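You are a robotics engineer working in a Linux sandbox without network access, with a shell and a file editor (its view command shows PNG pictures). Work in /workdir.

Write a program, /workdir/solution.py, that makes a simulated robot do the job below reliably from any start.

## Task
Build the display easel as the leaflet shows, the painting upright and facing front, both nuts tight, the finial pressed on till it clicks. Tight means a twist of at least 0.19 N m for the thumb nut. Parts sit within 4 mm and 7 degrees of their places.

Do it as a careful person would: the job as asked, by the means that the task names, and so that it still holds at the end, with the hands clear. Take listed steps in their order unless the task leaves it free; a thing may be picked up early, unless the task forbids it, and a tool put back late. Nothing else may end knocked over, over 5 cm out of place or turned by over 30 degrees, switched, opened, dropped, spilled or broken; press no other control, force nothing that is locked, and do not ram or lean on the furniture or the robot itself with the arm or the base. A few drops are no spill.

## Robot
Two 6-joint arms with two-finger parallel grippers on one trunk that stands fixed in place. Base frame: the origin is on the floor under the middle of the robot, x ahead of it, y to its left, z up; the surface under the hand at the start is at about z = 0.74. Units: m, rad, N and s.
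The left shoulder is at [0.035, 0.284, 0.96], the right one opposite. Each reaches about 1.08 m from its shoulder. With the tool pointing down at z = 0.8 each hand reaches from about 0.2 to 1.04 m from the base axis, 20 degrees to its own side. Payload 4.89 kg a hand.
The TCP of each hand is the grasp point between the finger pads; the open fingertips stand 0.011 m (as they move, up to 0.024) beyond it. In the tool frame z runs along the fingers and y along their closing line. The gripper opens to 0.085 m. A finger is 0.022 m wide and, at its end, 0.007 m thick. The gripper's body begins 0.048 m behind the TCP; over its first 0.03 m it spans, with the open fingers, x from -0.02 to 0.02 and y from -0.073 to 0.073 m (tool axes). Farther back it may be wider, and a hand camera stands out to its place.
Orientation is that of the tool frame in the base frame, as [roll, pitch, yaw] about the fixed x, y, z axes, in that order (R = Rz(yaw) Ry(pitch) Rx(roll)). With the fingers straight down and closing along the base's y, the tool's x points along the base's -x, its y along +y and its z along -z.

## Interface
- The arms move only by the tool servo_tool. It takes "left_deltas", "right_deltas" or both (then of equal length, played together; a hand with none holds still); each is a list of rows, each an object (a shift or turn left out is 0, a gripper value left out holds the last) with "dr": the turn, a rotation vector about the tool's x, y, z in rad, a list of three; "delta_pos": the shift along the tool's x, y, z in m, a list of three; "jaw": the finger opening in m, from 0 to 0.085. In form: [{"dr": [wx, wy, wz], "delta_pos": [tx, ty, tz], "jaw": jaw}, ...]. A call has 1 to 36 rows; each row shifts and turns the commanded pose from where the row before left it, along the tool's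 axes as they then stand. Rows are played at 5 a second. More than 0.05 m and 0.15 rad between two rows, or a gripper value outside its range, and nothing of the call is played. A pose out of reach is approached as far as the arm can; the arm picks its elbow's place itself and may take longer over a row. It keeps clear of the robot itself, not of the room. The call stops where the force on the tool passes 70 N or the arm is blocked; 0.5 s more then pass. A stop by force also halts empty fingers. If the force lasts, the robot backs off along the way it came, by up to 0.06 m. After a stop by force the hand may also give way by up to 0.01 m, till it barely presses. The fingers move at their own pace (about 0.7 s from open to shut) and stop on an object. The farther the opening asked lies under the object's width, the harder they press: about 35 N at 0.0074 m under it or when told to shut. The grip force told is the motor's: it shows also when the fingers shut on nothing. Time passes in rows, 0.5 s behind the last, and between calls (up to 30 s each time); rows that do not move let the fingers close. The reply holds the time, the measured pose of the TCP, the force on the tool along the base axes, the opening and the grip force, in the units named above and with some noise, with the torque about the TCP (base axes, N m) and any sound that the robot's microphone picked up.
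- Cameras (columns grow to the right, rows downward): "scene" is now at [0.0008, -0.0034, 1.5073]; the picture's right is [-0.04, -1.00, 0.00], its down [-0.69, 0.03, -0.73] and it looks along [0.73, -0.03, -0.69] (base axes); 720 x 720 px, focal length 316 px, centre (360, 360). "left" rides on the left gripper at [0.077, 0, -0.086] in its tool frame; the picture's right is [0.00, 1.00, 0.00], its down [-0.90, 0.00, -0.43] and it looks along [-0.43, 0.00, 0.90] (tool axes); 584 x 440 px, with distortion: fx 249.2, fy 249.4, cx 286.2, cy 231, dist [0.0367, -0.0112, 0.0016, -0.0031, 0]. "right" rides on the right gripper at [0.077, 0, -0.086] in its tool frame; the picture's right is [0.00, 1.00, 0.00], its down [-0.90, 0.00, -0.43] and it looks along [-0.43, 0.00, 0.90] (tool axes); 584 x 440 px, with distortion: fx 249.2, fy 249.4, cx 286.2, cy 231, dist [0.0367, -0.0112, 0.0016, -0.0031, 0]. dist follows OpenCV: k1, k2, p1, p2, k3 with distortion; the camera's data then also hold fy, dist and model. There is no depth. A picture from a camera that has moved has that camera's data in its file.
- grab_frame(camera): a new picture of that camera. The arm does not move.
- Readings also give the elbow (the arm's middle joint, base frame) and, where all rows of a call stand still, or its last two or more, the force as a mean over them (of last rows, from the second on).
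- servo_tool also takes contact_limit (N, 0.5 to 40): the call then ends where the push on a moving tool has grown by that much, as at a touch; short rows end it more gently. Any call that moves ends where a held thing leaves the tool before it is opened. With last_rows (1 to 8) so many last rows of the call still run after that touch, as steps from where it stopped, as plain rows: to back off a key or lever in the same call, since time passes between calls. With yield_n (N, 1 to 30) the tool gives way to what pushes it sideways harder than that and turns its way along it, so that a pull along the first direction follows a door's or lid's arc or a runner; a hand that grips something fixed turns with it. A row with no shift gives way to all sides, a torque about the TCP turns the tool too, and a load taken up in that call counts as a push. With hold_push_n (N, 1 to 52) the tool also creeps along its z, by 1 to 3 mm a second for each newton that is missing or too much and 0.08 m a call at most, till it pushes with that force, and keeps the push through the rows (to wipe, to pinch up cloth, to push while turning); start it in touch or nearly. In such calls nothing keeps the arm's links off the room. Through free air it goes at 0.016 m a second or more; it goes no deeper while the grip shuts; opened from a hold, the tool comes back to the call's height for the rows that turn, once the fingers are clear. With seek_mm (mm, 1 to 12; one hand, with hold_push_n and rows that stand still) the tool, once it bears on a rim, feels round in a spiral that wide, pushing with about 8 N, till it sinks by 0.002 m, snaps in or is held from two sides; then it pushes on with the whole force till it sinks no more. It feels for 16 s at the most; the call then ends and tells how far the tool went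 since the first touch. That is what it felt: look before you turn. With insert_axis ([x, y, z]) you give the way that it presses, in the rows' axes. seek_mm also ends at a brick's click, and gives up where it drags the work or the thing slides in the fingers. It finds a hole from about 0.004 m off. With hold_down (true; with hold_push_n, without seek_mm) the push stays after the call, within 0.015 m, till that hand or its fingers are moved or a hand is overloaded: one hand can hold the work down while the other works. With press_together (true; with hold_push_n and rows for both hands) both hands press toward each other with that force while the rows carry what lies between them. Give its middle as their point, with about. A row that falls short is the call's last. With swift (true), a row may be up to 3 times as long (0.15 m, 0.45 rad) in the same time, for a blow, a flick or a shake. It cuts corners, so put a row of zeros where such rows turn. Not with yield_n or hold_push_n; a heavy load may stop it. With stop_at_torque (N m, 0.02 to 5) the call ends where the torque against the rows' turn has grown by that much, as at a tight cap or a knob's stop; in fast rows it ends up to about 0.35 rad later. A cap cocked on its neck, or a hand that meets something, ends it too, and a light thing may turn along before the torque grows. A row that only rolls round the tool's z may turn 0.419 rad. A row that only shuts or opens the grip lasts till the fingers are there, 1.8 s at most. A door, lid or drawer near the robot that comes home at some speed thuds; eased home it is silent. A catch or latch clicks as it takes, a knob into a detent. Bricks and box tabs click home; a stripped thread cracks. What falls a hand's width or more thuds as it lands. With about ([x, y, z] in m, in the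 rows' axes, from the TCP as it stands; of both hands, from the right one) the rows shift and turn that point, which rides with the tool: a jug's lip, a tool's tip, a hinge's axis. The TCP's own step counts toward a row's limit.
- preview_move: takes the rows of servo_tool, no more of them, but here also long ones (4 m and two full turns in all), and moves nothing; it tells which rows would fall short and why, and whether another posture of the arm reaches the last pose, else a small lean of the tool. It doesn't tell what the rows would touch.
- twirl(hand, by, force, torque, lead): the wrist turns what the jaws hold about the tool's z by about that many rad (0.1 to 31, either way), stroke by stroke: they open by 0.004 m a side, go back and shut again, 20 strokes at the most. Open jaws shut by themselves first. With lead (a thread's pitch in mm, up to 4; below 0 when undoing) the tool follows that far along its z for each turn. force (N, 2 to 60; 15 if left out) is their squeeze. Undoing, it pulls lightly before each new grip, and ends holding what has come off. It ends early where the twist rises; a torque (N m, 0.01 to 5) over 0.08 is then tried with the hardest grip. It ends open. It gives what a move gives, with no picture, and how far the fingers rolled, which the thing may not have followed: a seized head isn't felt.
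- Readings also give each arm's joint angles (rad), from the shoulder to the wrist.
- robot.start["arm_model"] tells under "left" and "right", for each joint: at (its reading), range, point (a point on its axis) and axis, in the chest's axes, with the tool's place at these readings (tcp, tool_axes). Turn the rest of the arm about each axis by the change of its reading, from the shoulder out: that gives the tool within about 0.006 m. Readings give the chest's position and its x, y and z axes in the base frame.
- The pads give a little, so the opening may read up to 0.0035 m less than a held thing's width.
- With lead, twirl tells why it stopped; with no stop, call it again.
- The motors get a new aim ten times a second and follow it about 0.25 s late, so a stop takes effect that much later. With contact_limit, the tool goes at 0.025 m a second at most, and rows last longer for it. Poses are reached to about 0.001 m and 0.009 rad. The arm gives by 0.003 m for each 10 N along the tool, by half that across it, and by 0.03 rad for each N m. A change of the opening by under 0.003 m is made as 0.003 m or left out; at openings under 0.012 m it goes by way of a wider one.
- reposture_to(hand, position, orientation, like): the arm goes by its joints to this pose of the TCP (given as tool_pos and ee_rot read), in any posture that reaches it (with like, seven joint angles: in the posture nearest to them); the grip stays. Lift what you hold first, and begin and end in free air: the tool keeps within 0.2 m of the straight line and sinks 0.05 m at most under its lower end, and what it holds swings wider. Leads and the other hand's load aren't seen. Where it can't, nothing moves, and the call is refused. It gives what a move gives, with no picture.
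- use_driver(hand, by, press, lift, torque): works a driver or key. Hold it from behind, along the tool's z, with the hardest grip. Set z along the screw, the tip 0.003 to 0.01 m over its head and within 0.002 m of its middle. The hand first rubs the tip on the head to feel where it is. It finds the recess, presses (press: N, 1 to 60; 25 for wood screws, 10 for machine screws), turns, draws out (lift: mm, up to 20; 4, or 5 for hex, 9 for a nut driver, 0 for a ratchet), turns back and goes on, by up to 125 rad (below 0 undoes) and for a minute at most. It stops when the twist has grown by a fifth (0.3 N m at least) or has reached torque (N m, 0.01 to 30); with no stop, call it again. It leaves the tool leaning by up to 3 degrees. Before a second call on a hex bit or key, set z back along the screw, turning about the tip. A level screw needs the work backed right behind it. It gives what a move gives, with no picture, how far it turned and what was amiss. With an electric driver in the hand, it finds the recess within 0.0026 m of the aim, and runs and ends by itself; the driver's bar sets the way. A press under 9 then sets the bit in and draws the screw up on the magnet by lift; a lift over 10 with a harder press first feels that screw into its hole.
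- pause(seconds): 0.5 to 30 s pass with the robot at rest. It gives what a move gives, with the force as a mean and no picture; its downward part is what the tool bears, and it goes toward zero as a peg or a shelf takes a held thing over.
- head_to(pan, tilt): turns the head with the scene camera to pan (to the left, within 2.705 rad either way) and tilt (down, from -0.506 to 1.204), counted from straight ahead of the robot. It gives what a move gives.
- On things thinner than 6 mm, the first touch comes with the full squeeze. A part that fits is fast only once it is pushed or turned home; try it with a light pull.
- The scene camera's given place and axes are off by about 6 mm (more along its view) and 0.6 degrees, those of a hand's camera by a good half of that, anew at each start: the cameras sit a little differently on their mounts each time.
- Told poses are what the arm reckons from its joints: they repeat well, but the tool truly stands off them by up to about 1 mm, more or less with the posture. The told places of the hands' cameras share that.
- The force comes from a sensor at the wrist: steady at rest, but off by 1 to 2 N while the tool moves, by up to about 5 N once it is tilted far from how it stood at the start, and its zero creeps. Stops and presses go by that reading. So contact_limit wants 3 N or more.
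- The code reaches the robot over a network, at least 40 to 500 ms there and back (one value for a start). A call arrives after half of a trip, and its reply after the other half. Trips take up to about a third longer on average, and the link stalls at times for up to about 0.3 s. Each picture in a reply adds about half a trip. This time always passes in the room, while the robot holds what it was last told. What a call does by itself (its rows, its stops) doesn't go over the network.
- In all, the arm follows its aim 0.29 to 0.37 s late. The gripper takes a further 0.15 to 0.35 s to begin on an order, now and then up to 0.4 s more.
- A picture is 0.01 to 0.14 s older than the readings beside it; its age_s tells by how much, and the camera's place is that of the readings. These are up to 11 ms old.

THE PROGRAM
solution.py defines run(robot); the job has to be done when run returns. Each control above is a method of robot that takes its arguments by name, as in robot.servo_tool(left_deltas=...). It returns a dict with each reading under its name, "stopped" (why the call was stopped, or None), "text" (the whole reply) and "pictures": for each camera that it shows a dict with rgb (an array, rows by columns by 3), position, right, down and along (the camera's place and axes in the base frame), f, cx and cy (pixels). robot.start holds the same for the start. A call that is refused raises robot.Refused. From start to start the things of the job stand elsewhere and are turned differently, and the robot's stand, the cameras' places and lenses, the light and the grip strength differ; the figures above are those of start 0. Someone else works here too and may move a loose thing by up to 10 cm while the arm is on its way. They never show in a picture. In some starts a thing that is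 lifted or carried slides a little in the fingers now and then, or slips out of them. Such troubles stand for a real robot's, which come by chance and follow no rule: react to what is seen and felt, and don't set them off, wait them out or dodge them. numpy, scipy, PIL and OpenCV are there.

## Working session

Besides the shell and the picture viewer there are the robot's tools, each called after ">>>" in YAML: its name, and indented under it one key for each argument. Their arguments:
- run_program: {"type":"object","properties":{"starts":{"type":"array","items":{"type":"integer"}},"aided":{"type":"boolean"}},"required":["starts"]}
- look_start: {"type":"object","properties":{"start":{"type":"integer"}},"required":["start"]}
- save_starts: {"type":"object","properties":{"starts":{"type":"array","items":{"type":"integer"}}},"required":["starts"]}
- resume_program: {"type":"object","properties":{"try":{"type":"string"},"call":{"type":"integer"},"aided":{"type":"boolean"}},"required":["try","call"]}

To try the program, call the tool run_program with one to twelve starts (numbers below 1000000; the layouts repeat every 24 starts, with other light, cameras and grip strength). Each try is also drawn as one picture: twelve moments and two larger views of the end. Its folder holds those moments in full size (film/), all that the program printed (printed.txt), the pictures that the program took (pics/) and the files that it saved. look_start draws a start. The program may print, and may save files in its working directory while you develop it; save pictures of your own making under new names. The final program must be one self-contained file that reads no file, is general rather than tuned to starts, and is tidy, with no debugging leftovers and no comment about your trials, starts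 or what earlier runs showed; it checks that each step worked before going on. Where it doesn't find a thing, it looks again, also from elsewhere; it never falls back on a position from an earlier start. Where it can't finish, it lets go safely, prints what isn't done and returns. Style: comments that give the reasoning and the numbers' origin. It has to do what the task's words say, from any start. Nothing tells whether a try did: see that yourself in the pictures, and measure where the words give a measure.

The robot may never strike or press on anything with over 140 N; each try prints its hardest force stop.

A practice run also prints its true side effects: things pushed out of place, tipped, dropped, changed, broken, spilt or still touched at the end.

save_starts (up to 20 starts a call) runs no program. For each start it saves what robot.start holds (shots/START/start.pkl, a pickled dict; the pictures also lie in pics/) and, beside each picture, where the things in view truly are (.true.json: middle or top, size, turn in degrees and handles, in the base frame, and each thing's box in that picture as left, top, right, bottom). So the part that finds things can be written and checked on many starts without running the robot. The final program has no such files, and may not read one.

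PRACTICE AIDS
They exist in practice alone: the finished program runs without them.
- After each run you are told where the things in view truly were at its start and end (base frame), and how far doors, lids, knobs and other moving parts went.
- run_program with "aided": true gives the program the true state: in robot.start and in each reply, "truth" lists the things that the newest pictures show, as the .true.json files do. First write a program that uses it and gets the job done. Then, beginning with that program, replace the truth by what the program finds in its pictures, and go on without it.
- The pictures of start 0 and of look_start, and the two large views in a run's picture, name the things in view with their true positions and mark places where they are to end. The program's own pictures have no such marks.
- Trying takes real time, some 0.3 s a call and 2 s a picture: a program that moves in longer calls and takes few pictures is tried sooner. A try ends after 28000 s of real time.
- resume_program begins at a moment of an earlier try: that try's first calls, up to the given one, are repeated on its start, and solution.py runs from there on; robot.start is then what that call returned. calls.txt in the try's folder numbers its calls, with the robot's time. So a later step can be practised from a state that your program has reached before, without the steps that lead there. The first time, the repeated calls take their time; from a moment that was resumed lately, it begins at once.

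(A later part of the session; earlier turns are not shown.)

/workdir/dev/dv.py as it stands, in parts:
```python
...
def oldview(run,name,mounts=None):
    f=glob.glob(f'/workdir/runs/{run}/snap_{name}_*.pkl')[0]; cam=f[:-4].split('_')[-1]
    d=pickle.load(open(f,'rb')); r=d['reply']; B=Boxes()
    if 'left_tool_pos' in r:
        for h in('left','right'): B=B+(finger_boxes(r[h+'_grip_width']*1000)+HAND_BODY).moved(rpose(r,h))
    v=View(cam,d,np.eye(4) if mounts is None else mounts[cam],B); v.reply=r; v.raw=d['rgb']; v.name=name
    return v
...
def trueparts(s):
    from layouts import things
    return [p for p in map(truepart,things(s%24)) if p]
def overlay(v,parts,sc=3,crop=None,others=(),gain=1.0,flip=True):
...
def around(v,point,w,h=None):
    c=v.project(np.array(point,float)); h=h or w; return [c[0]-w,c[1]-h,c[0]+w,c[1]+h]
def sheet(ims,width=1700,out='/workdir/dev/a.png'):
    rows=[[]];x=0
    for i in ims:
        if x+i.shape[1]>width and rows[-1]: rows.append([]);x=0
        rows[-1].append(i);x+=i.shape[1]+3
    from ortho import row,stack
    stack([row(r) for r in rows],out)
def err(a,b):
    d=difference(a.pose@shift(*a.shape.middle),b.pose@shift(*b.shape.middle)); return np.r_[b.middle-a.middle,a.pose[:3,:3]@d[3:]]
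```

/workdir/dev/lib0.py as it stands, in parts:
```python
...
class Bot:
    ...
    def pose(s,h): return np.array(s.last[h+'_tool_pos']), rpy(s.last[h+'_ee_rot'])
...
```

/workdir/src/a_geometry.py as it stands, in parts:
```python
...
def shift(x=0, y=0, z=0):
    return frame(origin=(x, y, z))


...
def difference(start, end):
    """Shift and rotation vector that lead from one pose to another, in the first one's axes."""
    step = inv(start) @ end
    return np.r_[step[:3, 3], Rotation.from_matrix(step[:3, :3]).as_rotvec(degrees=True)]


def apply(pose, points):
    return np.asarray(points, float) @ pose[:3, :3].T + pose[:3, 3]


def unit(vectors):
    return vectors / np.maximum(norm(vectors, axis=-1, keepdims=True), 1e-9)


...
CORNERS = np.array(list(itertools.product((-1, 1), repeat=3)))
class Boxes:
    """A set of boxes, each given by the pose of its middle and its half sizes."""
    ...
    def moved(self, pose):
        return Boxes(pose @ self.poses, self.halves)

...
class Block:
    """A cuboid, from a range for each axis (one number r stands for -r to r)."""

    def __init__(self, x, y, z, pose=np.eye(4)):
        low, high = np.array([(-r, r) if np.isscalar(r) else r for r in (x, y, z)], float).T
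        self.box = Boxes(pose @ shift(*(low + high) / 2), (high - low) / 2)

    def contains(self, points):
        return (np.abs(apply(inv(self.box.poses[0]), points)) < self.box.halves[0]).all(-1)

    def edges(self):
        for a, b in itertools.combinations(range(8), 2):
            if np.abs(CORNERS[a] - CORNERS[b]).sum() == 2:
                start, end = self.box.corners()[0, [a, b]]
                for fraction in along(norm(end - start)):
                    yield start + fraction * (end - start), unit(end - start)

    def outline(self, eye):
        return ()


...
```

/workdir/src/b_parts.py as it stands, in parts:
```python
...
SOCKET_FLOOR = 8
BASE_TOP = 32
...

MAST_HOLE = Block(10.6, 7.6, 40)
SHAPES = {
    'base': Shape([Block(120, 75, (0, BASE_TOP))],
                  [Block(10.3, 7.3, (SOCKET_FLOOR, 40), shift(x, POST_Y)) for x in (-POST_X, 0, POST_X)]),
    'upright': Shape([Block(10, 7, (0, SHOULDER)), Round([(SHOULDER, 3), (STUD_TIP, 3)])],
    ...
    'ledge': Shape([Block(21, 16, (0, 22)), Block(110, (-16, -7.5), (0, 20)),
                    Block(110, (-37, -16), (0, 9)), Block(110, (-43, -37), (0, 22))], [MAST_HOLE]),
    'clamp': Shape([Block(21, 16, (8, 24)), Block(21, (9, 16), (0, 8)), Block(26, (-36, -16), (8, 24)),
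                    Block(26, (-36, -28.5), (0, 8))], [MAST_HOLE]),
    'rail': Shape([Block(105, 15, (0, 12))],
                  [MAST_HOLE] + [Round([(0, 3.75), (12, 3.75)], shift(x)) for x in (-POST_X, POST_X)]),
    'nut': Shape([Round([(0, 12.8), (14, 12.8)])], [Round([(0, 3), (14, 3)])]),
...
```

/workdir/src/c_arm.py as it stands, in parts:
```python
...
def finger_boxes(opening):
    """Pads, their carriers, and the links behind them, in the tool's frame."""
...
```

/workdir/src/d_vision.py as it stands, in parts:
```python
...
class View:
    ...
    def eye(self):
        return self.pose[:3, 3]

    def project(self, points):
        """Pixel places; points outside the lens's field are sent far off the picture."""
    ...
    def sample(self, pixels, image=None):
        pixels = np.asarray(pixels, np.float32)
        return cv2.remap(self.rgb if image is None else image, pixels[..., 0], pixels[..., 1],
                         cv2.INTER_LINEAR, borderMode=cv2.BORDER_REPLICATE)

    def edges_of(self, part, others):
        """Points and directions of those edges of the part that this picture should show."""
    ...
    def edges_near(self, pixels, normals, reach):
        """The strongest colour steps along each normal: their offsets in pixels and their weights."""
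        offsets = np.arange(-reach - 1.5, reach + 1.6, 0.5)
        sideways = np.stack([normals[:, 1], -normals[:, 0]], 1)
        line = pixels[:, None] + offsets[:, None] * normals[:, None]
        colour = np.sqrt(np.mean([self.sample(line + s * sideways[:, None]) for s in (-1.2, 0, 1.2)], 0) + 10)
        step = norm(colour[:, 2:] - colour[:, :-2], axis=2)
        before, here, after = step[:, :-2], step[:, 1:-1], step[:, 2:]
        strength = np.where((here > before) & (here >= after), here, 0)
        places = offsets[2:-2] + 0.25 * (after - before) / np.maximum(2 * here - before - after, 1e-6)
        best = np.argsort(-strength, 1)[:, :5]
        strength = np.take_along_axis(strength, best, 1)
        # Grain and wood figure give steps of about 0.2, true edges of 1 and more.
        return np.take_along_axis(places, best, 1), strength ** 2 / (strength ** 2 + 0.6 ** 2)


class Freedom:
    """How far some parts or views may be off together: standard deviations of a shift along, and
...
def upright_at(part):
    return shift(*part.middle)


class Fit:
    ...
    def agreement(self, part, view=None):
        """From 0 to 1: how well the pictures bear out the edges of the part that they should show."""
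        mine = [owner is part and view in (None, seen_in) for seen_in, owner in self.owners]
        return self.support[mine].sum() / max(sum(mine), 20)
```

View /workdir/dev/a.png

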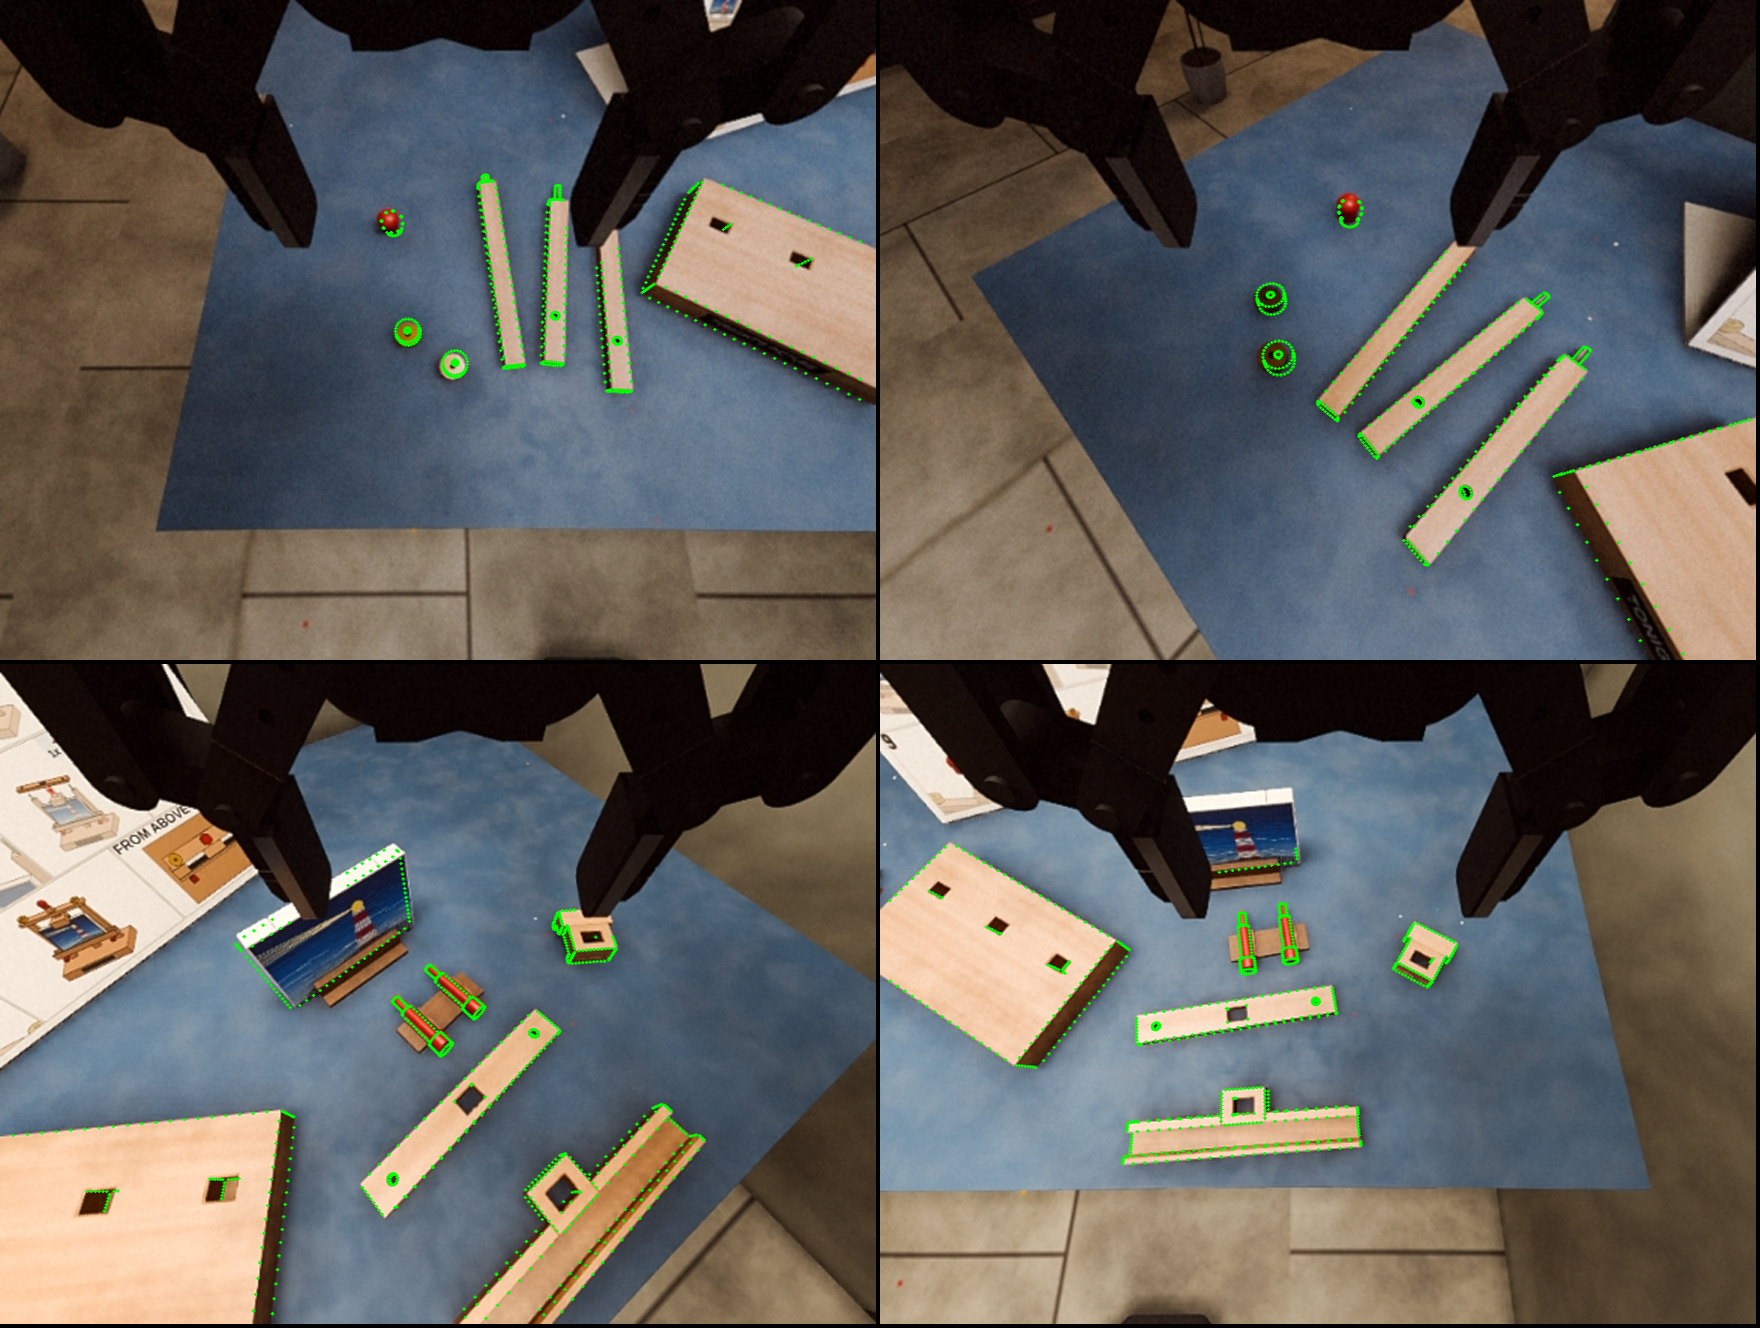

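```bash
cd /workdir/src && python3 - <<'E'
s=open('b_parts.py').read()
s=s.replace("MAST_HOLE = Block(10.6, 7.6, 40)\n","")
s=s.replace("(SOCKET_FLOOR, 40)","(SOCKET_FLOOR, BASE_TOP)")
s=s.replace("(0, 22))], [MAST_HOLE])","(0, 22))], [Block(10.6, 7.6, (0, 22))])")
s=s.replace("(0, 8))], [MAST_HOLE])","(0, 8))], [Block(10.6, 7.6, (8, 24))])")
s=s.replace("[MAST_HOLE] + [Round","[Block(10.6, 7.6, (0, 12))] + [Round")
open('b_parts.py','w').write(s)
E
cd ../dev; cat > t2.py <<'E'
from dv import *
run='005_start0'
names={'left':['base2','finial1','hole','masttip','nut0','posts'],'right':['clamp0','clamp1','ledge0','ledge1','ledge2','paint0','paint1','peg0','peg1','rail0']}
V={n:oldview(run,n) for c in names for n in names[c]}
P=[p for p in map(truepart,V['posts'].reply['truth']) if p]
P=trueparts(0)
views=list(V.values()); old=[v.pose.copy() for v in views]
use=[p for p in P if p.kind in('base','upright','mast','rail','ledge','clamp')]
for v in views:
    M=v.pose@inv(shift(77,0,-86)@ry(-25.5)@rz(90)); v.robot_boxes=(finger_boxes(85)+HAND_BODY).moved(M)
F=[Freedom([v for v in views if v.camera==c],[2.5,2.5,3,.3,.3,.3]) for c in('left','right')]+[Freedom([p],[.4,.4,0,0,0,.4],upright_at(p)) for p in use]
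f=Fit(views,use,F,P)
for v,o in zip(views[::6],old[::6]): print(v.camera,difference(o,v.pose))
F=[Freedom([v],[.5,.5,.5,.1,.1,.1]) for v in views]+[Freedom([p],[.5,.5,.5*(p.kind in('peg','painting')),2*(p.kind in('peg','painting')),0,.5],upright_at(p)) for p in P]
f=Fit(views,P,F,P)
for p,q in zip(P,trueparts(0)): print(p.kind,err(q,p),round(f.agreement(p),2))
K={p.kind:p for p in P}
ims=[]
for n,k,sc in eval(sys.argv[1]):
    ps=[p for p in P if p.kind==k]
    ps=[min(ps,key=lambda p:norm(V[n].project(p.middle)-V[n].centre))]
    ims.append(overlay(V[n],ps,sc,6,P,gain=1.2))
sheet(ims)
E
python3 t2.py "[('ledge0','ledge',4),('ledge1','ledge',4),('ledge2','ledge',4),('clamp0','clamp',4),('clamp1','clamp',4)]"
```

```text
Traceback (most recent call last):
  File "/workdir/dev/t2.py", line 5, in <module>
    P=[p for p in map(truepart,V['posts'].reply['truth']) if p]
                               ~~~~~~~~~~~~~~~~^^^^^^^^^
KeyError: 'truth'
```

View /workdir/dev/a.png

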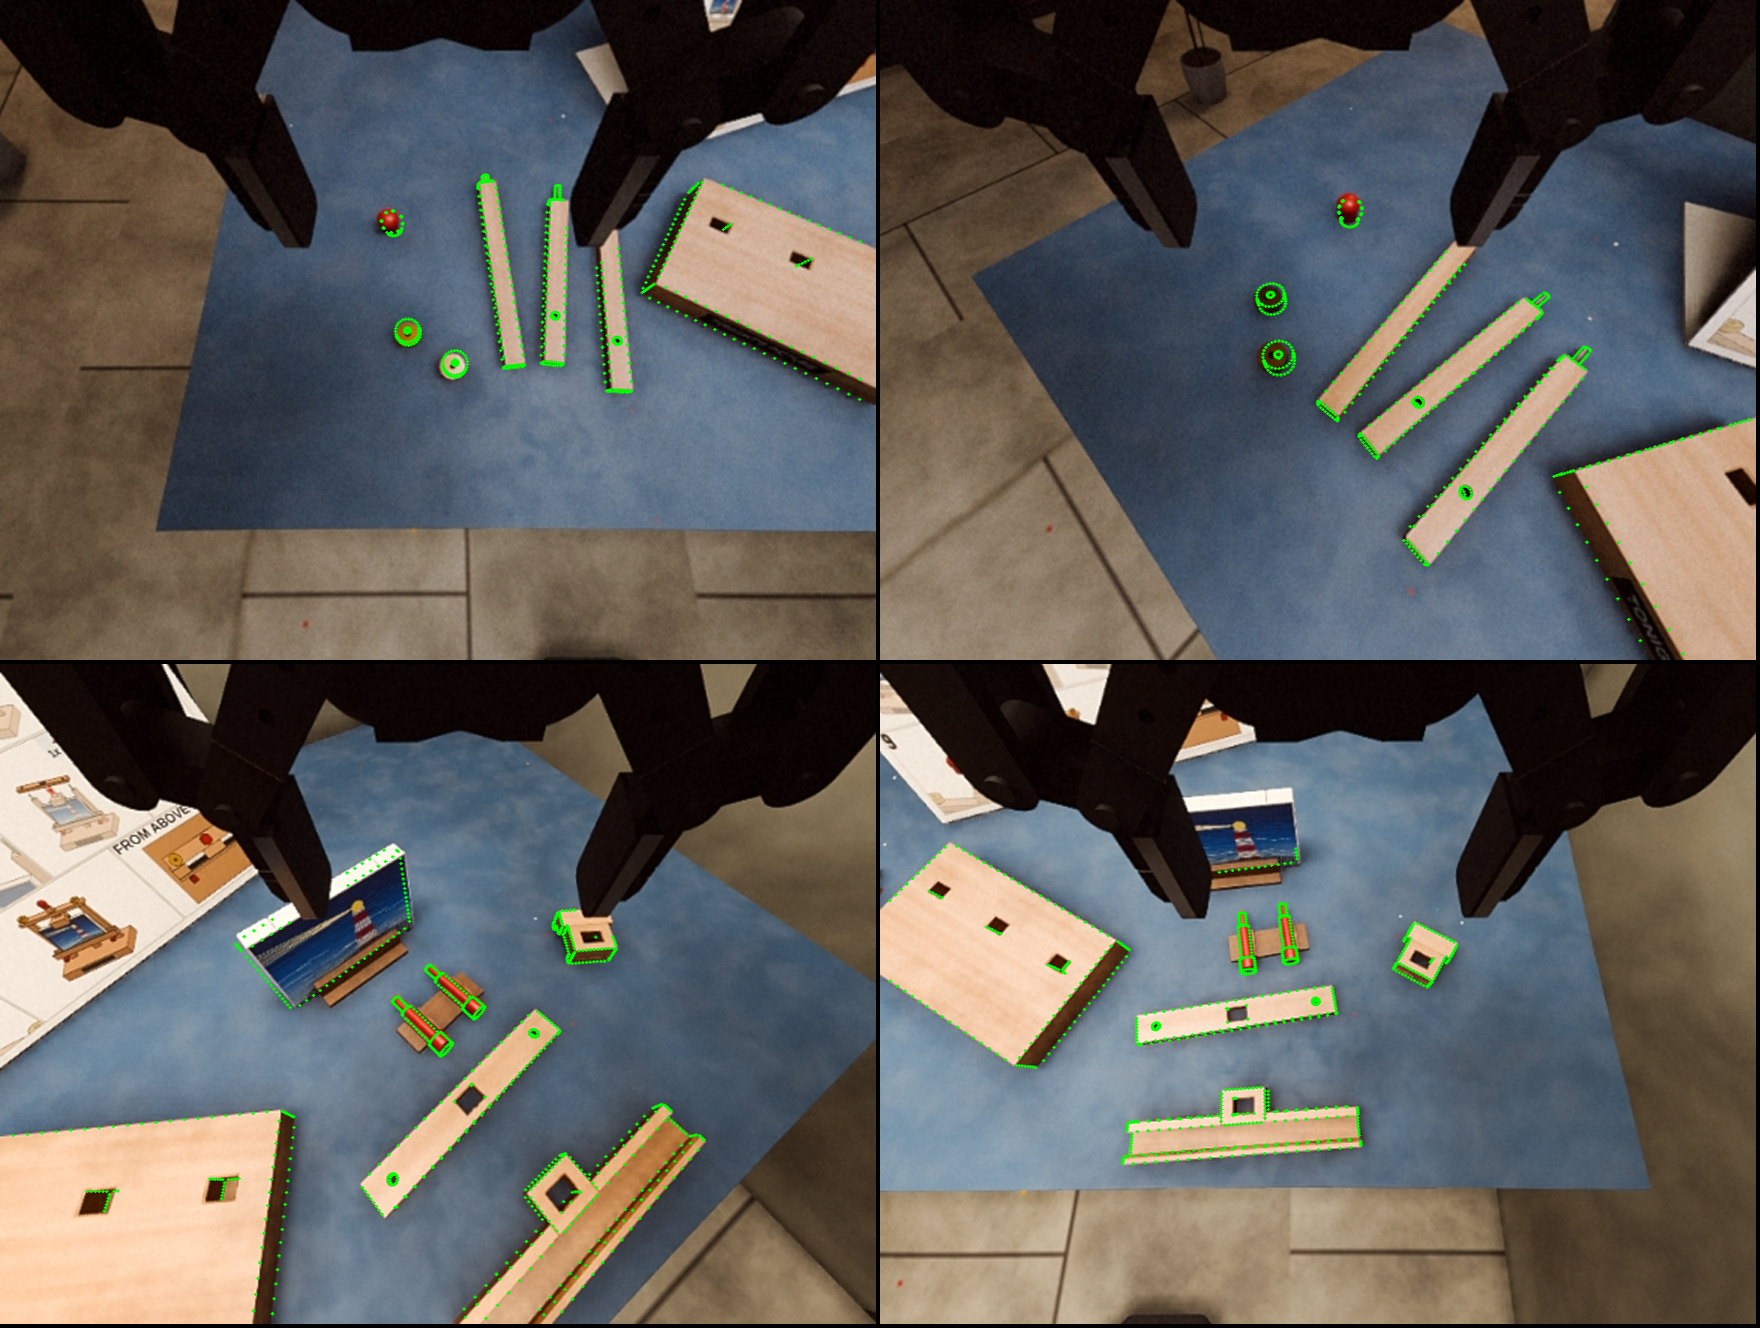

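```bash
cd /workdir/dev; sed -i "/reply\['truth'\]/d" t2.py; sed -i "2a if os.path.exists('/workdir/dev/a.png'): os.remove('/workdir/dev/a.png')" dv.py
python3 t2.py "[('ledge0','ledge',4),('ledge1','ledge',4),('ledge2','ledge',4),('clamp0','clamp',4),('clamp1','clamp',4)]"
```

```text
left [-1.    1.05 -1.19  0.04 -0.02  0.38]
right [ 0.23  0.01  1.4   0.13 -0.07 -0.44]
right [ 0.23  0.01  1.4   0.13 -0.07 -0.44]
base [-0.34  0.19  0.    0.    0.   -0.01] 0.57
upright [-0.1  -0.43  0.   -0.    0.    0.33] 0.67
upright [ 0.51 -0.38  0.    0.    0.   -0.13] 0.73
mast [-0.01 -0.08  0.    0.   -0.   -0.32] 0.73
peg [ 0.07 -0.19 -1.8   0.02 -0.    0.13] 0.44
peg [-0.05 -0.05 -0.65  0.06  0.   -0.19] 0.38
ledge [-0.43  0.14  0.    0.    0.    0.04] 0.52
painting [ 1.8   0.42  0.37  0.21 -0.   -0.48] 0.39
clamp [ 0.13 -0.11  0.    0.    0.    0.55] 0.58
rail [-0.07 -0.06  0.    0.    0.   -0.13] 0.58
nut [ 0.14  0.27  0.    0.    0.   -0.  ] 0.6
nut [-0.01  0.02  0.    0.    0.    0.  ] 0.67
finial [ 0.1  -0.33  0.    0.    0.   -0.  ] 0.64
```

View /workdir/dev/a.png

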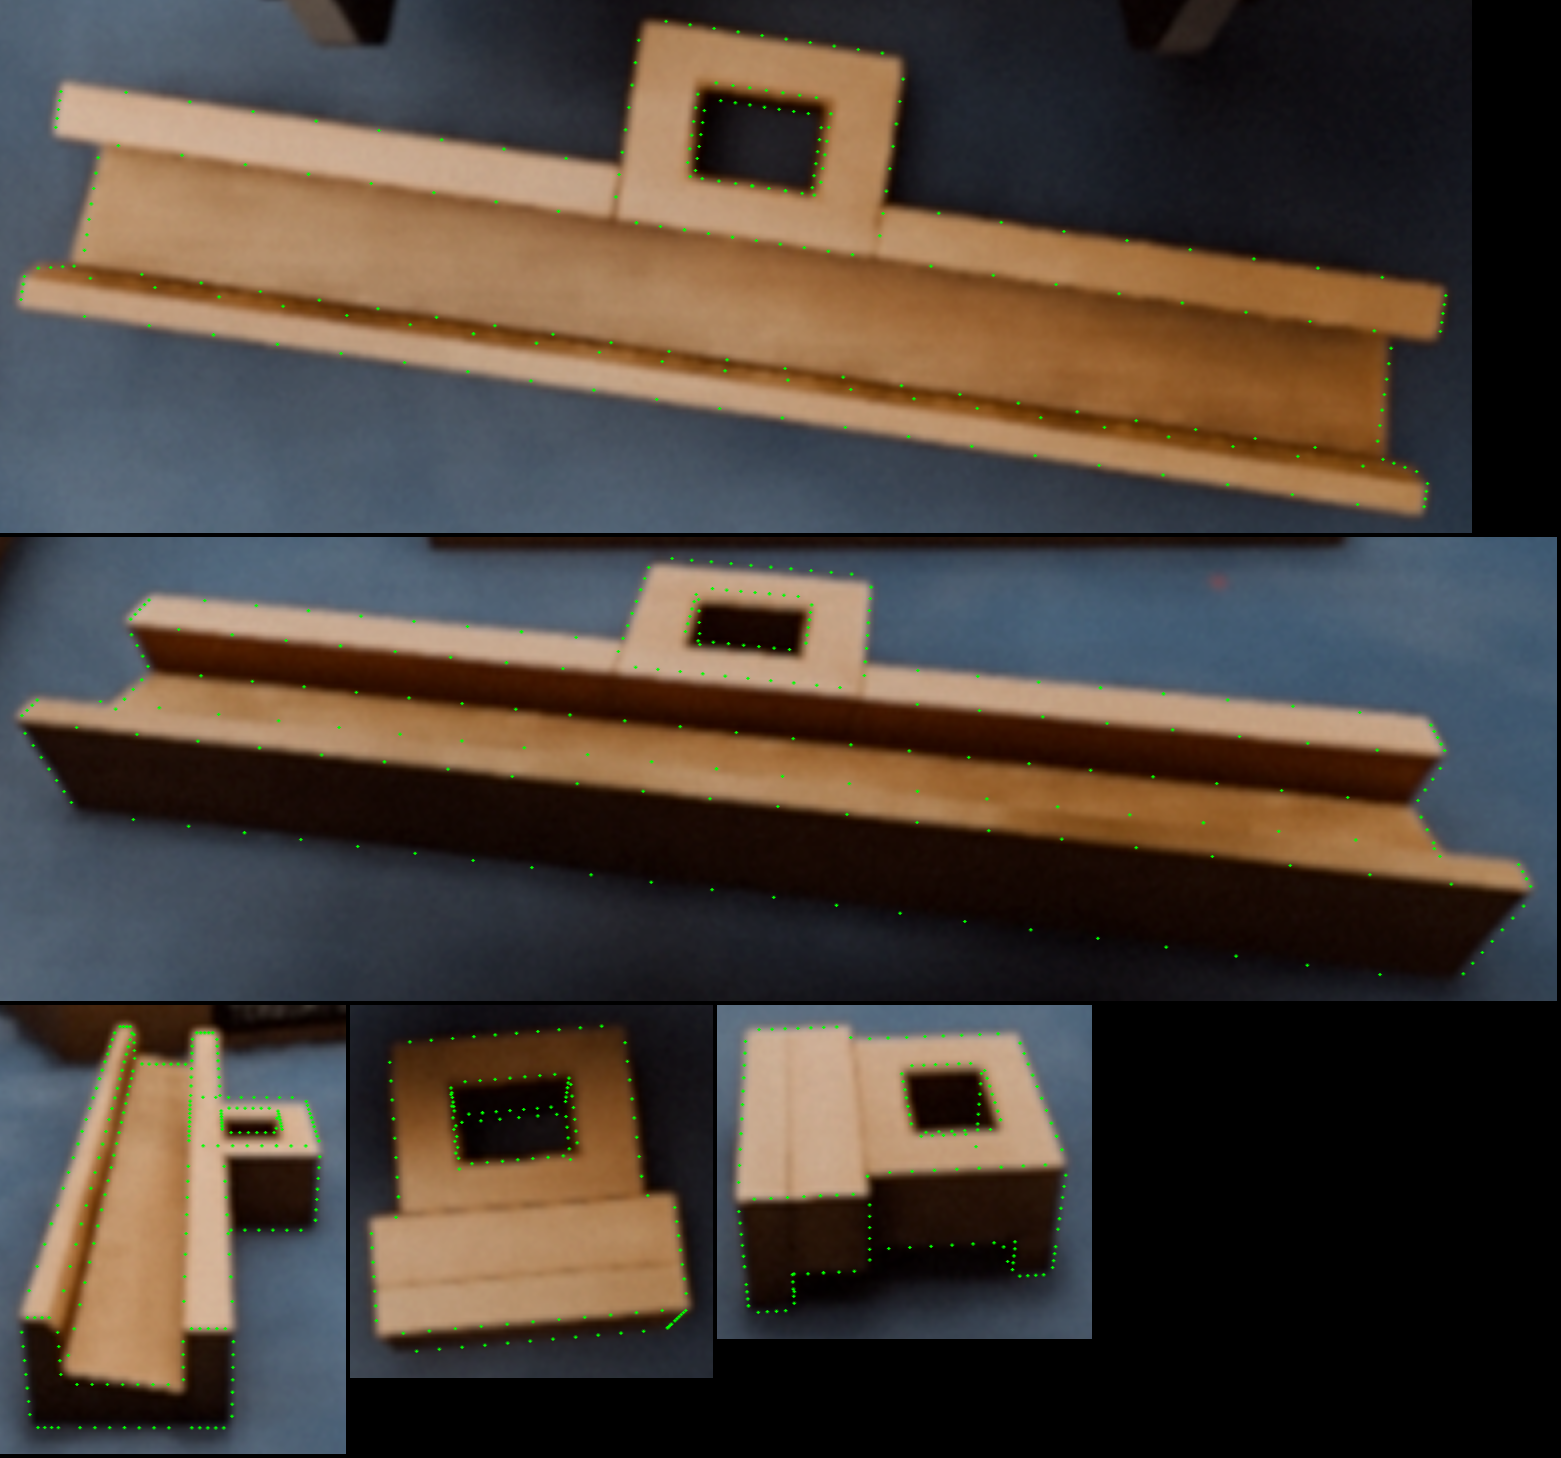

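```bash
cd /workdir/dev; cat > t3.py <<'E'
from dv import *
# edge bias as function of the tone curve
def profile(v,parts,P):
    out=[]
    for p in parts:
        pts,ways=v.edges_of(p,P)
        if len(pts)==0: continue
        px=v.project(pts); n=unit(v.project(pts+0.1*ways)-px)@[[0,1],[-1,0]]
        off=np.arange(-5,5.01,0.25)
        c=v.sample(px[:,None]+off[:,None]*n[:,None],np.asarray(v.raw,np.float32))
        g=c.mean(2); flip=g[:,0]<g[:,-1]; c[flip]=c[flip,::-1]; g=c.mean(2)
        ok=(g[:,:8].min(1)>1.8*g[:,-8:].max(1))&(g[:,:8].std(1)<6)&(g[:,-8:].std(1)<6)
        out.append(c[ok])
    return np.concatenate(out) if out else np.zeros((0,41,3))
for s in [1,2,3,7,10,16]:
    run=f'011_start{s}'
    views=[oldview(run,n) for n in ['s0L','s1L','s2L','s0R','s1R','s2R']]
    P=trueparts(s); old=[v.pose.copy() for v in views]
    use=[p for p in P if p.kind in('base','upright','mast','rail','ledge','clamp')]
    F=[Freedom([v for v in views if v.camera==c],[2.5,2.5,3,.3,.3,.3]) for c in('left','right')]+[Freedom([p],[2,2,0,0,0,1.5],upright_at(p)) for p in use]
    f=Fit(views,use,F,P)
    for c in('left','right'):
        A=np.concatenate([profile(v,[p for p in use if p.kind in('upright','mast','rail')],P) for v in views if v.camera==c])
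        res=[]
        for g in(0.5,1,1.5,2.2):
            m=(A.astype(float)**g).mean(0).mean(1); d=-np.gradient(m); d=np.maximum(d-0.3*d.max(),0); res.append((d*np.arange(-5,5.01,0.25)).sum()/d.sum())
        m=A.mean(0).mean(1); d=-np.gradient(m)*4
        print(s,c,len(A),np.array(res),'sigma',round((m[0]-m[-1])/d.max()/2.5,2),m[[0,-1]])
E
python3 t3.py
```

```text
1 left 679 [ 0.1  -0.03 -0.11 -0.22] sigma 0.66 [150.51  61.29]
1 right 243 [-0.09 -0.27 -0.42 -0.6 ] sigma 1.12 [176.8   69.84]
2 left 381 [ 0.29  0.11 -0.02 -0.16] sigma 0.91 [174.65  60.27]
2 right 250 [ 0.22  0.02 -0.16 -0.36] sigma 0.99 [166.9  64.5]
3 left 545 [ 0.12  0.03 -0.06 -0.17] sigma 0.85 [170.51  72.15]
3 right 290 [-0.17 -0.26 -0.35 -0.44] sigma 0.73 [191.68  73.3 ]
7 left 666 [ 0.16  0.01 -0.12 -0.27] sigma 0.85 [158.36  63.89]
7 right 302 [-0.21 -0.35 -0.47 -0.62] sigma 0.88 [151.53  55.31]
10 left 643 [ 0.23  0.05 -0.1  -0.28] sigma 1.06 [156.39  65.03]
10 right 355 [-0.05 -0.21 -0.35 -0.52] sigma 0.97 [170.61  69.13]
16 left 726 [ 0.28  0.07 -0.1  -0.3 ] sigma 1.04 [149.14  56.67]
16 right 159 [ 0.36  0.13 -0.08 -0.32] sigma 1.08 [186.16  67.65]
```

```bash
cd /workdir/src && python3 - <<'E'
s=open('d_vision.py').read()
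s=s.replace("""        colour = np.sqrt(np.mean([self.sample(line + s * sideways[:, None]) for s in (-1.2, 0, 1.2)], 0) + 10)
""","""        colour = np.mean([self.sample(line + s * sideways[:, None]) for s in (-1.2, 0, 1.2)], 0)
""")
s=s.replace("""        strength = np.where((here > before) & (here >= after), here, 0)
""","""        strength = np.where((here > before) & (here >= after), here, 0) / np.sqrt(4 * colour[:, 2:-2].mean(2) + 40)
""")
open('d_vision.py','w').write(s)
s=open('a_geometry.py').read()
s=s.replace('''    """A cuboid, from a range for each axis (one number r stands for -r to r)."""

    def __init__(self, x, y, z, pose=np.eye(4)):
        low, high = np.array([(-r, r) if np.isscalar(r) else r for r in (x, y, z)], float).T
        self.box = Boxes(pose @ shift(*(low + high) / 2), (high - low) / 2)

    def contains(self, points):
        return (np.abs(apply(inv(self.box.poses[0]), points)) < self.box.halves[0]).all(-1)

    def edges(self):
        for a, b in itertools.combinations(range(8), 2):
            if np.abs(CORNERS[a] - CORNERS[b]).sum() == 2:
                start, end = self.box.corners()[0, [a, b]]
''','''    """A cuboid, from a range for each axis (one number r stands for -r to r). With a taper, its
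    top face is set in by that much on all sides."""

    def __init__(self, x, y, z, pose=np.eye(4), taper=0):
        low, high = np.array([(-r, r) if np.isscalar(r) else r for r in (x, y, z)], float).T
        self.pose, self.half, self.taper = pose @ shift(*(low + high) / 2), (high - low) / 2, taper
        self.box = Boxes(self.pose, self.half)

    def _half_at(self, height):
        return self.half - self.taper * (height / self.half[2] + 1) / 2 * [1, 1, 0]

    def contains(self, points):
        points = apply(inv(self.pose), points)
        return (np.abs(points) < self._half_at(points[..., 2:])).all(-1)

    def edges(self):
        corners = apply(self.pose, CORNERS * self._half_at(CORNERS[:, 2:] * self.half[2]))
        for a, b in itertools.combinations(range(8), 2):
            if np.abs(CORNERS[a] - CORNERS[b]).sum() == 2:
                start, end = corners[[a, b]]
''')
open('a_geometry.py','w').write(s)
E
cd ../dev; cat >> t2.py <<'E'
pickle.dump(({n:v.pose for n,v in V.items()},[(p.kind,p.pose) for p in P]),open('fit005.pkl','wb'))
ims=[]
for n,k,loc,w,h,sc in eval(sys.argv[2]):
    p=min([p for p in P if p.kind==k],key=lambda p:norm(V[n].project(apply(p.pose,loc))-V[n].centre))
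    ims.append(overlay(V[n],[p],sc,around(V[n],apply(p.pose,loc),w,h),P,gain=1.3))
sheet(ims)
E
python3 t2.py "[('rail0','rail',1)]" "[('base2','base',(0,25,32),30,25,7),('masttip','mast',(0,0,226),35,35,7),('hole','upright',(0,0,25),35,70,4),('posts','upright',(0,0,200),25,35,7),('nut0','nut',(0,0,7),32,32,6),('finial1','finial',(0,0,14),32,32,6),('peg0','peg',(0,-18,0),55,60,5),('peg1','peg',(0,-18,0),70,50,5),('paint0','painting',(0,0,50),130,90,3),('paint1','painting',(0,0,50),90,100,3)]" | tail -13 | head -0
```

```text
(no output)
```

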